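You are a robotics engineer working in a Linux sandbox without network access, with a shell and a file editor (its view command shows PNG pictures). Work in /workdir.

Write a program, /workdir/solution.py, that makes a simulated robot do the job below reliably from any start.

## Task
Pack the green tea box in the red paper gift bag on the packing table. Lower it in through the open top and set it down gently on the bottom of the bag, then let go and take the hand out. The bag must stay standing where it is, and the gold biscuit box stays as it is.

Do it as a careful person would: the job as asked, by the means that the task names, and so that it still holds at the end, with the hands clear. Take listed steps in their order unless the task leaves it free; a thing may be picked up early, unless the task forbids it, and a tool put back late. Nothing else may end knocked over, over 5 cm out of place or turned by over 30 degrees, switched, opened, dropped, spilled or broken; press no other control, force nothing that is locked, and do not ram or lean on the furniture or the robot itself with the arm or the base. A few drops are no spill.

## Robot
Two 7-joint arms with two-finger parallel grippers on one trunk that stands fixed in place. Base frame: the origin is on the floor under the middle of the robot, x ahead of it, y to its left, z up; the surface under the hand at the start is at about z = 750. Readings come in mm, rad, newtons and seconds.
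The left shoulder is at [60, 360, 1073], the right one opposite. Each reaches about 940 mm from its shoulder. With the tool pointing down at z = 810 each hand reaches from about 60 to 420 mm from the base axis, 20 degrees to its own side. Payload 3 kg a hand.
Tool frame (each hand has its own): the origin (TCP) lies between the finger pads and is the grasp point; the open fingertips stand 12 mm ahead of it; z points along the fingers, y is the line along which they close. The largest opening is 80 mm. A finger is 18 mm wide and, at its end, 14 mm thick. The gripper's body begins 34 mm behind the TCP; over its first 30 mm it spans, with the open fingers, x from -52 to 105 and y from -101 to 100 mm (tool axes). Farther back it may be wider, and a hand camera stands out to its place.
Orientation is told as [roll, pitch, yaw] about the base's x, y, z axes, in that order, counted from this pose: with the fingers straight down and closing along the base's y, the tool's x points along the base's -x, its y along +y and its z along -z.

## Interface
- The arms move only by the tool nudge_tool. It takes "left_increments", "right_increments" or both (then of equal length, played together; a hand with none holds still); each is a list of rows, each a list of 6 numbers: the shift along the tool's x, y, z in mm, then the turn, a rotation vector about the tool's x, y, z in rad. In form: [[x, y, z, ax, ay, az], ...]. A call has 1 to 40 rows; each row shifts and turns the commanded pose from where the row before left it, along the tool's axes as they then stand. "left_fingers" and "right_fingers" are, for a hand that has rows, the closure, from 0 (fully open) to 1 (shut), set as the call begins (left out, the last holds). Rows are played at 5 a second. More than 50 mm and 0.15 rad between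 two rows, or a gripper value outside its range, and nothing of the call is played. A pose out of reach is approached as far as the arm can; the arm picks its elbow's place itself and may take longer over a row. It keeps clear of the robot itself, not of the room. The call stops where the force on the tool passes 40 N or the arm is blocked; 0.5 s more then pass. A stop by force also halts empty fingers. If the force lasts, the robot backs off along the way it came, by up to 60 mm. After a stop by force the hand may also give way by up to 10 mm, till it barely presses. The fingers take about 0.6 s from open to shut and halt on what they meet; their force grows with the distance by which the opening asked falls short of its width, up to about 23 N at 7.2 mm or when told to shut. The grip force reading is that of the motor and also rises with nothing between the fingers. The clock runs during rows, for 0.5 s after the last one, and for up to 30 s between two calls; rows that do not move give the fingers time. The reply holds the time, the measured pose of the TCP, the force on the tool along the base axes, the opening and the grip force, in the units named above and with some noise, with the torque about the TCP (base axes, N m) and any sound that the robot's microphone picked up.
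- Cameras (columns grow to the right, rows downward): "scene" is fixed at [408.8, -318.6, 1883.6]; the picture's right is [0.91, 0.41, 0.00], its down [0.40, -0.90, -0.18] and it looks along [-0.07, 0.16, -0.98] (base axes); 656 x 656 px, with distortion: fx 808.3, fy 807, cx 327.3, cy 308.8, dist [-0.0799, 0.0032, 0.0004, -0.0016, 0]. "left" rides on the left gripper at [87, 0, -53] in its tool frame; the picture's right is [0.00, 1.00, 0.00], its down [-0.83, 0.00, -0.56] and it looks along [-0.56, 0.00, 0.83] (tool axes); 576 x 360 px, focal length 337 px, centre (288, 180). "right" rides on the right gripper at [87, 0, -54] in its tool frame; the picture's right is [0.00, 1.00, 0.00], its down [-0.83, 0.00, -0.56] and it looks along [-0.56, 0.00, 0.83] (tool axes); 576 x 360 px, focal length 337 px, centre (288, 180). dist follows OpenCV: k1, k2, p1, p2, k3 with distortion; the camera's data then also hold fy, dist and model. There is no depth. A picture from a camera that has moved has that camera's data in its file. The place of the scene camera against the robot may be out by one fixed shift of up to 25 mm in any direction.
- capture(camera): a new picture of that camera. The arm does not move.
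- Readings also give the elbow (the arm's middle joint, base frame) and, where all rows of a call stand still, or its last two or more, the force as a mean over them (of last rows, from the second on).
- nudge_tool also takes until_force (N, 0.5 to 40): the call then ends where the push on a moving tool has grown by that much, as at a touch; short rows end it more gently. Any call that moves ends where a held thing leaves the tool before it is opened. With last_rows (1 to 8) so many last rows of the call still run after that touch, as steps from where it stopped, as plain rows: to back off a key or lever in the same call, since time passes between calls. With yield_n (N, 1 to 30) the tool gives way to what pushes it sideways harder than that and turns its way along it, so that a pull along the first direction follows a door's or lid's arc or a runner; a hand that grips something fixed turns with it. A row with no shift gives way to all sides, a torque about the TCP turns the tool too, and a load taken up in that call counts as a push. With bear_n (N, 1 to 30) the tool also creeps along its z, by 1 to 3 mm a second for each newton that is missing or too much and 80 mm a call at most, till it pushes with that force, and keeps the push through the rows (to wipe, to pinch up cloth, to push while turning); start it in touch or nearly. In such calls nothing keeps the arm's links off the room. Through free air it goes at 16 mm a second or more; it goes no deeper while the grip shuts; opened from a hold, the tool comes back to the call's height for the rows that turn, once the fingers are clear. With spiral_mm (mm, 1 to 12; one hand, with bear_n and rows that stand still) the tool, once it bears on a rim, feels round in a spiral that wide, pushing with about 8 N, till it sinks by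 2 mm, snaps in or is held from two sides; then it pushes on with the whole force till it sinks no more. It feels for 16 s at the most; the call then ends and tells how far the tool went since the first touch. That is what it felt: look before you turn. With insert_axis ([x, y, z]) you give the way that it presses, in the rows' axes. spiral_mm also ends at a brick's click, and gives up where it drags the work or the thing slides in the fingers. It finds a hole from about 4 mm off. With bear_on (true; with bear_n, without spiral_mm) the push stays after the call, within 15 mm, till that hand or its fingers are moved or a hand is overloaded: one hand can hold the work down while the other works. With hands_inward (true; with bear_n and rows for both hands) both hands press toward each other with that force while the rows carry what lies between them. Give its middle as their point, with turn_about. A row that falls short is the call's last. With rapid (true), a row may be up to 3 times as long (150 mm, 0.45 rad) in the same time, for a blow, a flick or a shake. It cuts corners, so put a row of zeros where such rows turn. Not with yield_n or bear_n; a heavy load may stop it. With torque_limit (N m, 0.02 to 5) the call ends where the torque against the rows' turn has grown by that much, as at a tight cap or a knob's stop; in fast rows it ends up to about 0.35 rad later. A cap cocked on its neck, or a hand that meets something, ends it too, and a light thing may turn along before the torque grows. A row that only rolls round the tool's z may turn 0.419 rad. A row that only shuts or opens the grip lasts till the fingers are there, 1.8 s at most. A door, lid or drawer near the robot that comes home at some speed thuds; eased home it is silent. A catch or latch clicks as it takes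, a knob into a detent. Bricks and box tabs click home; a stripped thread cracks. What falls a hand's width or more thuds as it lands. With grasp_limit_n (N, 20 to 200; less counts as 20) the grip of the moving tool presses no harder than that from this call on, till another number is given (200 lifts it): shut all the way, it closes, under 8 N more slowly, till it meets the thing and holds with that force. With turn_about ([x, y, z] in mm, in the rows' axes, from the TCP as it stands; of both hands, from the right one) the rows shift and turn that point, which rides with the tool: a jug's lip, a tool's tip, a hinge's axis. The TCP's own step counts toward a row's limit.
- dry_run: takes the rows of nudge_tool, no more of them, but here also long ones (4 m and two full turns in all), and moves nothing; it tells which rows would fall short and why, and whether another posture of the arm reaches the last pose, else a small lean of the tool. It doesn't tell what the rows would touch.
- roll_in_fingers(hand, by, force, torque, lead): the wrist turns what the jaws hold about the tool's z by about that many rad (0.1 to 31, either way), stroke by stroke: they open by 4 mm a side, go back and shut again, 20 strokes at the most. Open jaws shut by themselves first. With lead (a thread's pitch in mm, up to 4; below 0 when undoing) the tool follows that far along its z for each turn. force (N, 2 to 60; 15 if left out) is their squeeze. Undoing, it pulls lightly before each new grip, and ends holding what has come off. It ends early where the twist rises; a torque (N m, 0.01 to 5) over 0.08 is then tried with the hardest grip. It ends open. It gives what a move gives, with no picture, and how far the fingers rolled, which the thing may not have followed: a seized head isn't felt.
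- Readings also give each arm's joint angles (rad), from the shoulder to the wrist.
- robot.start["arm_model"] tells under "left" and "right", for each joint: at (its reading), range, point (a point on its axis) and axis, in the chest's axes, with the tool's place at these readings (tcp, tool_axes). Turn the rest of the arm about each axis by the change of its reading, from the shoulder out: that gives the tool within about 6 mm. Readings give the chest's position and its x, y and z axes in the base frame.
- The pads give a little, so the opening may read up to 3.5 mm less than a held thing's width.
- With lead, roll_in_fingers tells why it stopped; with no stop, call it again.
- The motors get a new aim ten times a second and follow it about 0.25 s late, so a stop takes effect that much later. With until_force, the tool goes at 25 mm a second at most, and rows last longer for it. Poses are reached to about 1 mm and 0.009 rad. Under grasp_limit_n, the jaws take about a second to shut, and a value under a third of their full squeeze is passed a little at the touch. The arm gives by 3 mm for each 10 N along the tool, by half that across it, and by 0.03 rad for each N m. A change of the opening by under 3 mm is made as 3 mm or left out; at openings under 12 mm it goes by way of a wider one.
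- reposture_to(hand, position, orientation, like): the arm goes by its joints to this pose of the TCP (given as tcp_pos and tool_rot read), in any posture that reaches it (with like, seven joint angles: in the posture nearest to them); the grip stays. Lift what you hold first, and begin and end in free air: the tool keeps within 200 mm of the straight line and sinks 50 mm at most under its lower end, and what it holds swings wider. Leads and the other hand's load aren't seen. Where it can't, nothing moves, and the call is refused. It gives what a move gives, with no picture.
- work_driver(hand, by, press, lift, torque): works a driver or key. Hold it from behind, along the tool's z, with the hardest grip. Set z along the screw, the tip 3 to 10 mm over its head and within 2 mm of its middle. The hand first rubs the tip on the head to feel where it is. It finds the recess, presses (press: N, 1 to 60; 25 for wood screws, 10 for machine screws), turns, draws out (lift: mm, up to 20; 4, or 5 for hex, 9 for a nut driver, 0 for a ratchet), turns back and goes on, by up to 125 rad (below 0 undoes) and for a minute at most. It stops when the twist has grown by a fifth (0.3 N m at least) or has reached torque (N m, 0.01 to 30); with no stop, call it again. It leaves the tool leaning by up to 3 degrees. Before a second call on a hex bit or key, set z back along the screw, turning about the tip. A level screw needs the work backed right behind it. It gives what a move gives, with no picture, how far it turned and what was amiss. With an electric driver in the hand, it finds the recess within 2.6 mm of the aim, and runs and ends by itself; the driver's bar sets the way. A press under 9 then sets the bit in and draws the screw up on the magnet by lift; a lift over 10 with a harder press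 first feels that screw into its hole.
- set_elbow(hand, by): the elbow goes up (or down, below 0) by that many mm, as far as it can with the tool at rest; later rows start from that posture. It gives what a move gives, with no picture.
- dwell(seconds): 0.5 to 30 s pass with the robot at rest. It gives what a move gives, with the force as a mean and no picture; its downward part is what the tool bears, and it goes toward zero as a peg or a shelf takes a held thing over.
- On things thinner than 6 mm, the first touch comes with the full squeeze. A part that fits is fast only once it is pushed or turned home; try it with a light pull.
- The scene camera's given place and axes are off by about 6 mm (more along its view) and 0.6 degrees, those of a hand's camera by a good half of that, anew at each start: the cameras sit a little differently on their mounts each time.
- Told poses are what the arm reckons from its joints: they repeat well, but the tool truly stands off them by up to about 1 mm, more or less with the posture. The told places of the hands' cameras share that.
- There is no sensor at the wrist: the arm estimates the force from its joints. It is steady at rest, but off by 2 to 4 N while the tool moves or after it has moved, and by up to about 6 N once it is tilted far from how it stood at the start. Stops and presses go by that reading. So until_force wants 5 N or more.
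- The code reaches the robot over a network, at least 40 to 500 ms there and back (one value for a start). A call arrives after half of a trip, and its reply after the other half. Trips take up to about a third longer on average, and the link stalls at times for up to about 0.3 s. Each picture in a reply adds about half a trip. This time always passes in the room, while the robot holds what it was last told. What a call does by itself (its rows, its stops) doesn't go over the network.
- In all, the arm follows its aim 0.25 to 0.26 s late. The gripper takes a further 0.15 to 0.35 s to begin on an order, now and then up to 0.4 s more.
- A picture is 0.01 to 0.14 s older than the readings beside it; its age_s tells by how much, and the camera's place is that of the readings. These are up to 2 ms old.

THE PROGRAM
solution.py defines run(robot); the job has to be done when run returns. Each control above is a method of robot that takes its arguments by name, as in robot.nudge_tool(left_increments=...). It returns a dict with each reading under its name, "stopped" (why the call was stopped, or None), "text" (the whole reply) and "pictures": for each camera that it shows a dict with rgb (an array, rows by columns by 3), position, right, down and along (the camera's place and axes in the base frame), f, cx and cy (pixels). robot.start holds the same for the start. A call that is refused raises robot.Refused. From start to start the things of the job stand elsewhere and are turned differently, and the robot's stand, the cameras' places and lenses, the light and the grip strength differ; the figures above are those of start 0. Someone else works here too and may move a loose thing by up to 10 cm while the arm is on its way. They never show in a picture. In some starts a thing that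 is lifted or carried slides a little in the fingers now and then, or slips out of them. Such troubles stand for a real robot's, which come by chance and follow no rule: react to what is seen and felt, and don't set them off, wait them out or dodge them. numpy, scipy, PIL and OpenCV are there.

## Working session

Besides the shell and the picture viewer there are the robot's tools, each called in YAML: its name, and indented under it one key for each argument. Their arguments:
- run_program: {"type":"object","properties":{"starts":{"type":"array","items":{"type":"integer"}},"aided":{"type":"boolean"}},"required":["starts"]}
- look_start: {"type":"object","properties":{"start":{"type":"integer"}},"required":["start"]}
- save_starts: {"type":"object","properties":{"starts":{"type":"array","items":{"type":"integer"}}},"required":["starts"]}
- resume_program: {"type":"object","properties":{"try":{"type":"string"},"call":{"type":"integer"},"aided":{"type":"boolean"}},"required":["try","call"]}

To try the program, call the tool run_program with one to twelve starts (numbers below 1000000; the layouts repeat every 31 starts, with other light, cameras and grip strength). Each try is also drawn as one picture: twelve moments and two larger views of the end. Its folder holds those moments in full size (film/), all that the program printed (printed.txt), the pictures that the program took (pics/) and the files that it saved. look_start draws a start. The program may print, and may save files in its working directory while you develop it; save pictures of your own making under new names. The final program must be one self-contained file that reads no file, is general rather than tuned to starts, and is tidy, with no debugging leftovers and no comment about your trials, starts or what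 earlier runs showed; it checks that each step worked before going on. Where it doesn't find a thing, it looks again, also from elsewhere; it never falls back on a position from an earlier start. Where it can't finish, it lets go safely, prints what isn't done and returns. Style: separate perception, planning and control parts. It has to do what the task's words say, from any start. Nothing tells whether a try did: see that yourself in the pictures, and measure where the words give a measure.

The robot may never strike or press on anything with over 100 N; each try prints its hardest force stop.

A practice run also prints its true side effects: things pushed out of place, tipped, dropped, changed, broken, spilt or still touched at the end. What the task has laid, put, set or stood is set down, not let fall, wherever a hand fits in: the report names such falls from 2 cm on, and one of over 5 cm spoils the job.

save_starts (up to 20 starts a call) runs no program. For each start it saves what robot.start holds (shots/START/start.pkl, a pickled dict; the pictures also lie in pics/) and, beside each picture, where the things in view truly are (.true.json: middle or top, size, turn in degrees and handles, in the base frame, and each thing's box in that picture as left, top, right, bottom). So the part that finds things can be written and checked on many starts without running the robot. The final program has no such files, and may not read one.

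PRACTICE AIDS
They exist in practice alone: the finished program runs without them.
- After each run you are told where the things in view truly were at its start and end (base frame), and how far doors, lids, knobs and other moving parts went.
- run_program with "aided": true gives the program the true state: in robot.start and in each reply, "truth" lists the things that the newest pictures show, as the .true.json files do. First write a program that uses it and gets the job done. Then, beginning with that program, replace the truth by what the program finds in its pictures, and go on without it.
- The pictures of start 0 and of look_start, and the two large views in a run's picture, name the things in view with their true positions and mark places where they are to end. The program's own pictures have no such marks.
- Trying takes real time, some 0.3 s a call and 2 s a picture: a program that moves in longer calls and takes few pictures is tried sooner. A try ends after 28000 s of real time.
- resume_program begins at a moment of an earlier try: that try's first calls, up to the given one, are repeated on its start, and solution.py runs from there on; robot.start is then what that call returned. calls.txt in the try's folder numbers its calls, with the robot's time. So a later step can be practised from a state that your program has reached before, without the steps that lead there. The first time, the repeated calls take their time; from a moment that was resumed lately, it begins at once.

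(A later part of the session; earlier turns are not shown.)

```bash
cd /workdir; ls; wc -l src/*.py; cat src/4_job.py
```

```text
dev
pics
runs
shots
solution.py
src
start0
  194 src/0_head.py
  378 src/1_perception.py
  658 src/2_planning.py
  132 src/3_control.py
  330 src/4_job.py
 1692 total
# ======================================================================================================
# The job
# ======================================================================================================

MOST_STEPS, MOST_SETBACKS = 16, 9
SEARCH_PLACES = [np.array([x, y, TABLE_Z]) for x in (500.0, 800.0) for y in (0.0, 350.0, -350.0, 650.0)]
ALL_ROUND = np.pi / 2 * np.arange(4)


class Job:
    def __init__(self, robot):
        self.body, self.scene = Body(robot), Scene()
        self.mounts = dict.fromkeys(("scene", *HANDS), np.zeros(6))
        self.uncalibrated = set(HANDS)
        self.hands = list(HANDS)        # in the order of preference
        self.packers = []               # those that reach into the bag
        self.table_views = []           # by the free hands since the last setback
        self.taken_from = None
        self.note_roughly([self.view(camera, picture) for camera, picture in robot.start["pictures"].items()])

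    # ---- Looking ----

    def view(self, camera, picture=None):
        view = View(picture or self.body.picture(camera), camera in HANDS, self.mounts[camera])
        if camera in self.uncalibrated and self.body.opening(camera) > FULL_OPENING - 2:
            mount = fit_mount(view.mounted(np.zeros(6)), self.body.tool(camera), self.body.opening(camera))
            if mount is not None:
                self.mounts[camera] = view.mount = mount
                self.uncalibrated.remove(camera)
        if camera in HANDS and not self.body.loads[camera]:
            self.table_views.append(view)
        return view

    def note_roughly(self, views):
        """Fill in what is not known from the best of these pictures."""
        if not self.scene.bag:
            score, bag = max(map(guess_bag, views), key=lambda guess: guess[0])
            self.scene.bag = bag if score > 0.22 else None
        if not self.scene.tea:
            self.scene.tea = best_box([sight_box(view, view.green, (UPRIGHT, ON_SIDE, FLAT)) for view in views], 0.45)
        if not self.scene.gold:
            self.scene.gold = best_box([sight_box(view, view.gold, (UPRIGHT,)) for view in views], 0.6)

    def look_at(self, target, headings, distance):
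        """A picture from above, by a free hand if one gets there; None if neither does."""
        stances = sorted(self.stances(), key=lambda stance: bool(stance.load))
        motion = plan_look(stances, target, headings, distance, self.scene.everything)
        if not motion:
            return None
        self.travel(motion)
        return self.view(motion.hand)

    def search(self, name):
        """Look about until the bag or the tea box is known roughly."""
        if not getattr(self.scene, name):
            self.note_roughly([self.view(camera) for camera in ("scene", *HANDS)])
        for place in SEARCH_PLACES:
            if getattr(self.scene, name):
                return
            view = self.look_at(place, (0.0, np.pi), 600.0)
            self.note_roughly([view] * bool(view) + [self.view("scene")])
        if not getattr(self.scene, name):
            raise Setback(f"the {name} was not found")

    def measure_bag(self):
        """Fit the bag's rim in a picture from above; gives that picture."""
        for distance in (310.0, 310.0, 340.0, 280.0):
            self.search("bag")
            guess = self.scene.bag
            self.choose_hands()
            view = self.look_at(guess.centre, guess.yaw + ALL_ROUND[1::2], distance)
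            if not view:
                continue
            score, rough = guess_bag(view)
            fit = fit_rim(view, rough)
            if fit.match > 0.6 and fit.length > 600 and fit.ends > 60:
                self.scene.bag = fit.bag
                return view
            self.scene.bag = rough if score > 0.22 else None
        raise Setback("the bag's rim could not be made out")

    def measure_tea(self):
        """Fit the tea box in a picture from above; gives that picture."""
        for distance in (400.0, 400.0, 450.0, 370.0):
            self.search("tea")
            guess = self.scene.tea
            view = self.look_at(guess.centre + guess.size[2] / 2 * UP, guess.yaw + ALL_ROUND, distance)
            if not view:
                continue
            seen = sight_box(view, view.green, (UPRIGHT, ON_SIDE, FLAT))
            self.scene.tea = best_box([seen], 0.45)
            if seen and seen.whole and seen.match > 0.7 and flat_distance(seen.block.centre, guess.centre) < 50:
                return view
        raise Setback("the tea box could not be made out")

    def measure_gold(self, view):
        """Fit the gold box in that picture, or in one of its own if it stands near the tea box and is not seen well."""
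        def fits_in(view):
            seen = view and sight_box(view, view.gold, (UPRIGHT,))
            if seen and seen.match > 0.7 and (seen.whole or not self.scene.gold):
                self.scene.gold = seen.block
                return seen.whole
            return False

        if not fits_in(view) and self.scene.gold and flat_distance(self.scene.gold.centre, self.scene.tea.centre) < 250:
            fits_in(self.look_at(self.scene.gold.centre + UPRIGHT[2] / 2 * UP, self.scene.gold.yaw + ALL_ROUND, 400.0))

    def survey(self, with_bag):
        """Measure the things anew; gives whether the tea box is seen in the bag."""
        if with_bag:
            view = self.measure_bag()
            seen = sight_box(view, view.green, (UPRIGHT, ON_SIDE, FLAT))
            if seen and self.scene.bag.holds(seen.block):
                return True
        view = self.measure_tea()
        if self.scene.bag.holds(self.scene.tea):
            return True
        self.measure_gold(view)
        return False

    def check_load(self, hand):
        """See how the box sits in the fingers now; gives the picture."""
        view = self.view(hand)
        load = sight_held_box(view, self.body.tool(hand), self.body.loads[hand])
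        if load:
            self.body.loads[hand] = load
        return view, bool(load)

    # ---- Moving ----

    def stances(self):
        """How the arms stand, and then the other postures that a free arm could change to."""
        present = [self.body.stance(hand) for hand in self.hands]
        others = [repostured(stance, swivel) for stance in present for swivel in (0.0, 0.5, -0.5) if not stance.load]
        return present + [stance for stance in others if stance]

    def choose_hands(self):
        """Prefer an arm that can pack, and of those the one nearer to its work."""
        self.packers = packing_hands(self.stances(), self.scene)
        things = [thing.centre for thing in (self.scene.bag, self.scene.tea) if thing]
        self.hands.sort(key=lambda hand: (hand not in self.packers,
                                          max(flat_distance(self.body.chains[hand].shoulder, thing) for thing in things)))

    def make_room(self, *motions):
        """Take the other arm out of the way of these motions, if it is in it."""
        busy, other = self.body.stance(motions[0].hand), HANDS[1 - HANDS.index(motions[0].hand)]
        swept = np.vstack([motion.spheres for motion in motions])
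        gap = gap_between(self.body.stance(other).spheres, swept)
        if gap > 35.0:
            return
        postures = [stance for stance in self.stances() if stance.chain.hand == other]
        motion = first_of(plan_giving_way(idle, busy, swept, self.scene.everything, margin)
                          for margin in (50.0, 15.0) if margin > gap for idle in postures)
        if motion:
            self.body.assume(motion.start)
            self.body.move(other, motion.waypoints)
        elif gap < 0:
            raise Setback("the other arm can't get out of the way")

    def travel(self, motion, *then, pace=None):
        self.make_room(motion, *then)
        self.body.assume(motion.start)
        self.body.move(motion.hand, motion.waypoints, pace)

    def come_close(self, approach, *then):
        """Bring the open hand over the tea box and see that it is still where it was; gives the box."""
        self.body.set_fingers(approach.hand, approach.start.opening)
        self.travel(approach, *then)
        view = self.view(approach.hand)
        seen = refit_box(view, view.green, self.scene.tea, (40, 20, 12, 8))
        if seen.match < 0.6 or displacement(seen.block, self.scene.tea, 45.0) > 10:
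            raise Setback("the tea box has moved")
        return seen.block

    def pick_up(self, pick, *then):
        """Close the fingers on the tea box; gives the hand."""
        body, hand = self.body, pick.approach.hand
        self.scene.tea = self.come_close(pick.approach, pick.descent, *then)
        pose = pick.grip.on(self.scene.tea)
        try:
            body.feel_along(hand, [pose.backed(STAND_OFF - 10), pose])
            expected = self.scene.tea.seen_from(body.tool(hand))
            between = sight_held_box(self.view(hand), body.tool(hand), expected)
            if not between or np.linalg.norm(between.centre - expected.centre) > 7:
                raise Setback("the tea box is not between the fingers")
            body.take(hand, replace(between, centre=between.centre * [1, 0, 1]))
        except Setback:
            body.set_fingers(hand, pick.grip.opening)
            body.move(hand, [pose.backed(STAND_OFF)], GENTLE_PACE)
            raise
        self.taken_from = body.pose(hand)
        return hand

    def carry_to(self, hand, pose, planned=None):
        """Take the held box to just above the table, level, with the hand at that place."""
        stance = self.body.stance(hand)
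        pose = replace(pose, lean=level_lean(pose, stance.load))
        motion = first_of(plan_put(stance, pose, self.scene.bystanders, margin, floor)
                          for margins in MARGINS for floor in FLOORS for margin in margins) or planned
        if not motion:
            raise Setback("there is no room to put the box down")
        self.travel(replace(motion, start=stance), pace=GENTLE_PACE)

    def put_down(self, hand, pose, planned=None):
        """Stand the held box on the table with the hand at that place, and draw the hand back."""
        body = self.body
        self.carry_to(hand, pose, planned)
        self.check_load(hand)
        if abs(level_lean(body.pose(hand), body.loads[hand]) - body.pose(hand).lean) > np.radians(4):
            self.carry_to(hand, body.pose(hand))
        self.let_go(hand, 12.0)
        body.back_off(hand, STAND_OFF)

    def let_go(self, hand, slack):
        self.body.touch_down(hand, slack)
        self.scene.tea = as_resting(self.body.loads[hand].carried_by(self.body.tool(hand)))
        self.body.set_fingers(hand, RELEASE_OPENING)

    def hover_over_bag(self, hand):
        """Carry the held box over the bag's mouth, following the bag if it has been moved; gives the way in."""
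        body = self.body
        for _ in range(3):
            packing = plan_packing(body.stance(hand), self.scene)
            if not packing:
                raise Setback("the hand can't get into the bag from here")
            self.travel(packing.carry, packing.descent)
            view, load_seen = self.check_load(hand)
            fit = fit_rim(view, self.scene.bag, (20, 12, 6, 4))
            if fit.match > 0.6 and displacement(fit.bag, self.scene.bag, 100.0) < 10:
                lean = level_lean(packing.descent.end.pose, body.loads[hand])
                if not load_seen or abs(lean - PACKING_LEAN) > np.radians(6):
                    raise Setback("the box has shifted in the fingers")
                return packing.entry.waypoints(self.scene.bag, lean)
            self.measure_bag()
        raise Setback("the bag is not where it was measured")

    # ---- Steps ----

    def pack(self, step):
        """Take the box, lower it to the bottom of the bag, let go and take the hand out."""
        body, hand = self.body, self.pick_up(step.pick, step.lift)
        body.move(hand, step.lift.waypoints[:1], GENTLE_PACE)
        body.move(hand, step.lift.waypoints[1:])
        way_in = self.hover_over_bag(hand)
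        way_in.append(resting_pose(way_in[-1], body.loads[hand]).shifted(20 * UP))
        try:
            body.feel_along(hand, way_in)
            self.let_go(hand, 18.0)
        finally:
            height = body.pose(hand).point[2]
            body.move(hand, [pose for pose in reversed(way_in) if pose.point[2] > height], (8.0, 0.03))

    def move(self, step):
        self.put_down(self.pick_up(step.pick, step.carry), step.carry.end.pose, step.carry)

    def begin_stroke(self, step):
        """Bring the fingertips over the box; gives the hand and its way, fitted to where the box is seen from there."""
        seen = self.come_close(step.approach, step.stroke)
        return step.stroke.hand, [pose.going_with(self.scene.tea, seen) for pose in step.stroke.waypoints]

    def tip(self, step):
        hand, way = self.begin_stroke(step)
        self.body.feel_along(hand, way[:1])
        self.body.move(hand, way[1:], TIP_PACE)
        self.scene.tea = step.after

    def drag(self, step):
        """Bear on the box and slide it; if the fingertips catch on the way, the next step begins from there."""
        body, (hand, way) = self.body, self.begin_stroke(step)
        body.feel_along(hand, [way[0].backed(20.0)])
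        if not body.play(hand, [way[0].backed(-8.0)], TOUCH_PACE, until_force=TOUCH_FORCE):
            raise Setback("the fingertips did not meet the box")
        under_hand = self.scene.tea.seen_from(body.tool(hand))
        body.play(hand, way[1:-1], DRAG_PACE, bear_n=DRAG_FORCE)
        self.scene.tea = as_resting(under_hand.carried_by(body.tool(hand)))
        body.back_off(hand, STAND_OFF)

    def choose_step(self):
        """Plan; if nothing can be done, see more of the table round the tea box and plan again."""
        for round_about in ((), ALL_ROUND):
            for bearing in round_about:
                self.look_at(self.scene.tea.centre + 180 * direction(bearing), ALL_ROUND, 450.0)
            self.scene.clutter = Clutter(self.table_views, self.scene.tea)
            self.choose_hands()
            step = self.packers and StepPlanner(self.stances(), self.packers).next_step(self.scene)
            if step:
                return step
        raise Setback("no arm finds a way to take the box into the bag")

    def clear_hands(self):
        """Stand a held box down where it came from, open the fingers and take the hands up."""
        for hand in HANDS:
            if self.body.loads[hand]:
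                self.put_down(hand, self.taken_from)
            self.body.set_fingers(hand, max(self.body.opening(hand), RELEASE_OPENING))
            stance = self.body.stance(hand)
            lift = lowest(stance.spheres[:len(HAND_SPHERES)]) < RIM_Z and plan_lift(stance, self.scene.everything)
            if lift:
                self.travel(lift)

    # ---- The whole ----

    def run(self):
        steps, setbacks, bag_unsure = 0, [], True
        while steps <= MOST_STEPS and len(setbacks) < MOST_SETBACKS:
            try:
                self.clear_hands()
                if self.survey(bag_unsure):
                    print("The tea box is in the bag.")
                    return
                step = self.choose_step()
                {Pack: self.pack, Move: self.move, Tip: self.tip, Drag: self.drag}[type(step)](step)
                steps, bag_unsure = steps + 1, isinstance(step, Pack)
            except Setback as setback:
                print(f"Setback: {setback}.")
                setbacks, bag_unsure, self.table_views = setbacks + [setback], True, []
                if isinstance(setback, Slip):
                    self.scene.tea = Block.resting(setback.place, 0.0, UPRIGHT)
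        self.give_up()

    def give_up(self):
        try:
            self.clear_hands()
        except Setback as setback:
            print(f"The hands could not be cleared: {setback}.")
        print("Not done: the tea box is not packed in the bag.")


def run(robot):
    Job(robot).run()
```

```bash
cd /workdir; cat src/3_control.py; cat dev/tail.py; cat dev/build.sh; cat dev/ed.py
```

```text
# ======================================================================================================
# Control
# ======================================================================================================

ROWS_PER_CALL = 40
TOOL_AT_ZERO = np.diag([-1.0, 1.0, -1.0])
GUARD_FORCE, TOUCH_FORCE, DRAG_FORCE = 10.0, 6.0, 17.0

# The longest shift and turn of one row.
EMPTY_PACE, LOADED_PACE, GENTLE_PACE = (40.0, 0.13), (25.0, 0.08), (12.0, 0.06)
TIP_PACE, DRAG_PACE, CAREFUL_PACE, TOUCH_PACE = (5.0, 0.06), (4.0, 0.04), (5.0, 0.03), (1.5, 0.03)


class Setback(Exception):
    """A step did not turn out as it should."""


class Slip(Setback):
    def __init__(self, place):
        super().__init__("the box slipped out of the fingers")
        self.place = place


class Body:
    """Moves the arms and keeps their readings."""

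    def __init__(self, robot):
        self.robot, self.readings = robot, robot.start
        chest = Frame(np.array(robot.start["chest position"], float), np.array(robot.start["chest axes"], float).T)
        self.chains = {hand: Chain(hand, robot.start["arm_model"][hand], chest, self.joints(hand), self.tool(hand))
                       for hand in HANDS}
        self.loads = dict.fromkeys(HANDS)

    def tool(self, hand):
        axes = Rotation.from_euler("xyz", self.readings[f"{hand}_tool_rot"]).as_matrix() @ TOOL_AT_ZERO
        return Frame(np.array(self.readings[f"{hand}_tcp_pos"], float), axes)

    def pose(self, hand):
        return Pose.of(self.tool(hand))

    def opening(self, hand):
        return self.readings[f"{hand}_gripper_width"]

    def joints(self, hand):
        return np.array(self.readings[f"{hand}_joint angles"], float)

    def stance(self, hand):
        return Stance(self.chains[hand], self.pose(hand), self.joints(hand), self.opening(hand), self.loads[hand])

    def grips_box(self, hand):
        return abs(self.opening(hand) - UPRIGHT[1]) < 6.0

    def picture(self, camera):
        return self.robot.capture(camera=camera)["pictures"][camera]

    def command(self, control, **arguments):
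        """Gives the reason for a stop, or None."""
        try:
            self.readings = control(**arguments)
        except self.robot.Refused as refusal:
            raise Setback(f"a move was refused ({refusal})") from refusal
        for holder in HANDS:
            if self.loads[holder] and not self.grips_box(holder):
                self.loads[holder] = None
                raise Slip(self.tool(holder).point)
        return self.readings["stopped"]

    def nudge(self, hand, rows, **options):
        return self.command(self.robot.nudge_tool, **{f"{hand}_increments": rows}, **options)

    def assume(self, stance):
        """Change to that posture of the arm; the hand ends where it is."""
        hand = stance.chain.hand
        if np.abs(stance.joints - self.joints(hand)).max() > 0.1:
            stopped = self.command(self.robot.reposture_to, hand=hand, like=stance.joints.tolist(),
                                   position=self.readings[f"{hand}_tcp_pos"], orientation=self.readings[f"{hand}_tool_rot"])
            if stopped:
                raise Setback(f"the {hand} arm did not change its posture ({stopped})")

    def play(self, hand, waypoints, pace, **options):
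        """Go along the waypoints; gives why the hand did not get to their end, or None."""
        poses = [self.pose(hand)]
        for waypoint in waypoints:
            poses += poses[-1].steps_to(waypoint, *pace)
        for first in range(0, len(poses) - 1, ROWS_PER_CALL):
            part = poses[first:first + ROWS_PER_CALL + 1]
            rows = [[*map(float, (b.point - a.point) @ a.axes), *map(float, turn_vector(a.axes.T @ b.axes))]
                    for a, b in zip(part, part[1:])]
            stopped = self.nudge(hand, rows, **options)
            if stopped:
                return stopped
            tool = self.tool(hand)
            if np.linalg.norm(tool.point - part[-1].point) > 10 or np.linalg.norm(turn_vector(tool.axes.T @ part[-1].axes)) > 0.05:
                return "the arm fell short"
        return None

    def move(self, hand, waypoints, pace=None, **options):
        stopped = self.play(hand, waypoints, pace or (LOADED_PACE if self.loads[hand] else EMPTY_PACE), **options)
        if stopped:
            raise Setback(f"a move of the {hand} hand ended early ({stopped})")

    def feel_along(self, hand, waypoints):
        self.move(hand, waypoints, CAREFUL_PACE, until_force=GUARD_FORCE)

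    def back_off(self, hand, distance):
        self.move(hand, [self.pose(hand).backed(distance)], LOADED_PACE)

    def set_fingers(self, hand, opening):
        self.loads[hand] = None
        for _ in range(3):
            if abs(self.opening(hand) - opening) < 2.0:
                return
            self.nudge(hand, [[0.0] * 6] * 4, **{f"{hand}_fingers": 1 - opening / FULL_OPENING})
        raise Setback("the fingers did not open")

    def take(self, hand, load):
        self.nudge(hand, [[0.0] * 6] * 5, **{f"{hand}_fingers": 1.0})
        if not self.grips_box(hand):
            raise Setback("the fingers did not close on the box")
        self.loads[hand] = load

    def touch_down(self, hand, slack):
        """Lower the load until it stands at the table's height; it may have slid down in the fingers by slack."""
        resting, height = resting_pose(self.pose(hand), self.loads[hand]), np.inf
        for _ in range(4):
            stopped = self.play(hand, [resting.shifted(-6 * UP)], TOUCH_PACE, until_force=TOUCH_FORCE)
            before, height = height, self.tool(hand).point[2] - resting.point[2]
            if height < 3.0 or (height < slack and before - height < 2.0):
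                return
        raise Setback(f"the box did not come to stand ({stopped})")




# ---------------- development tail ----------------
import pickle as _pickle, time as _time
np.set_printoptions(suppress=True, linewidth=200, precision=1)
_PICS = []
import builtins as _bi
_LOG = open("log.txt", "w")
def print(*a):
    _bi.print(*a, file=_LOG, flush=True)
    if not str(a[0]).startswith(" "): _bi.print(*a)
def _truth(reply):
    t = reply.get("truth")
    if not t: return ""
    out = []
    for x in (t["things"] if isinstance(t, dict) else t):
        if x["name"] == "tea box": out.append(f"tea {x.get('centre')} y{x.get('yaw')} t{x.get('tilt')}")
        if x["name"] == "red gift bag": out.append(f"bag {np.mean(x['corners'], axis=0) if 'corners' in x else x.get('centre')} top {x.get('top_z')}")
    return " TRUE " + "; ".join(out)
_nudge = Body.nudge
def nudge(self, hand, rows, **o):
    try: return _nudge(self, hand, rows, **o)
    finally:
        r = self.readings; p = self.pose(hand)
        print(f"  t{r['time']:.0f} {hand[0]} {len(rows)}r {p.point} hd{np.degrees(wrap(p.heading)):.0f} ln{np.degrees(p.lean):.0f} w{r[hand+'_gripper_width']} F{r[hand+'_wrist_force']} q{np.round(r[hand+'_joint angles'],2).tolist()}", (r['stopped'] or '')[:110], ('TEXT ' + ' | '.join(l for l in r['text'].split('\n') if not l.startswith(('left_', 'right_', 'chest', 'time')))[:400]) if any(k in r['text'] for k in ('short', 'reach', 'sound', 'heard', 'thud', 'block')) else '')
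Body.nudge = nudge
def picture(self, camera):
    r = self.robot.capture(camera=camera); p = dict(r["pictures"][camera])
    print(f"  pic{len(_PICS)} {camera}{_truth(r)}")
    _PICS.append(dict(p, cam=camera, state={k: v for k, v in self.readings.items() if k not in ('pictures', 'text', 'truth')}, truth=r.get("truth")))
    return p
Body.picture = picture
def _log(name, show):
    f = globals()[name]
    def g(*a, **k):
        r = f(*a, **k); print(f"    {name}:", show(r, *a)); return r
    globals()[name] = g
_b = lambda b: f"{b.centre} y{np.degrees(wrap(b.yaw, np.pi)):.1f}"
_log("fit_rim", lambda r, *a: f"{_b(r.bag)} m{r.match:.2f} len{r.length:.0f} ends{r.ends:.0f}")
_log("sight_box", lambda r, v, c, s: r and f"{'tea' if len(s) > 1 else 'gold'} {_b(r.block)} m{r.match:.2f} {r.whole}")
_log("sight_held_box", lambda r, v, t, e: r and f"d{r.centre - e.centre} swing{np.degrees(turn_vector(r.axes @ e.axes.T)[1]):.1f}")
_log("fit_mount", lambda r, *a: r if r is None else r[:3])
_log("plan_giving_way", lambda r, *a: r and r.end.pose.point)
_refit = refit_box
def refit_box(v, c, g, *a):
    r = _refit(v, c, g, *a)
    if a: print(f"    refit: {_b(r.block)} m{r.match:.2f}")
    return r
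_hover = Job.hover_over_bag
def hover(self, hand):
    p = plan_packing(self.body.stance(hand), self.scene)
    if p: print(f"    entry side {p.entry.side} tw{np.degrees(p.entry.twist):.0f} ease{np.degrees(p.entry.ease):.0f} rim{p.rim_gap:.1f} q{np.round(p.descent.end.joints, 2).tolist()}")
    return _hover(self, hand)
Job.hover_over_bag = hover
_choose = Job.choose_step
def choose(self):
    st = _choose(self)
    if isinstance(st, (Tip, Drag)): print(f"{type(st).__name__} {st.stroke.hand[0]} gap{gap_to(st.stroke.spheres, self.scene.bystanders):.0f} ln{np.degrees(st.stroke.end.pose.lean):.0f} {_b(self.scene.tea)} to {_b(st.after)}")
    else:
        g = st.pick.grip
        print(f"{type(st).__name__} h{self.scene.tea.size[2]:.0f} {st.pick.approach.hand[0]} ln{np.degrees(g.lean):.0f} o{g.offset:.0f} w{g.opening:.0f} gap{gap_to(st.pick.descent.spheres, self.scene.bystanders):.0f}" + (f" to {st.carry.end.pose.point[:2]}" if isinstance(st, Move) else ""))
    return st
Job.choose_step = choose
_assume = Body.assume
def assume(self, st):
    h = st.chain.hand; q = self.joints(h); _assume(self, st)
    if np.abs(st.joints - q).max() > 0.1: print(f"  reposture {h} {np.round(q, 2).tolist()} -> {np.round(self.joints(h), 2).tolist()} asked {np.round(st.joints, 2).tolist()} t{self.readings['time']}")
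Body.assume = assume
def run(robot):
    try: Job(robot).run()
    finally: _pickle.dump(_PICS, open("pics.pkl", "wb"))
#!/bin/bash
cd /workdir; cat src/[0-9]_*.py > dev/sol.py; cp dev/sol.py solution.py
if [ -n "$1" ]; then cat dev/$1 >> solution.py; fi
def sub(p,a,b):
    s=open(p).read(); assert s.count(a)==1,(p,a,s.count(a)); open(p,'w').write(s.replace(a,b))
def between(p,a,b,new):
    s=open(p).read(); i=s.index(a); j=s.index(b,i) if b else len(s); open(p,'w').write(s[:i]+new+s[j:])
H,V,P,C,J='src/0_head.py','src/1_perception.py','src/2_planning.py','src/3_control.py','src/4_job.py'
```

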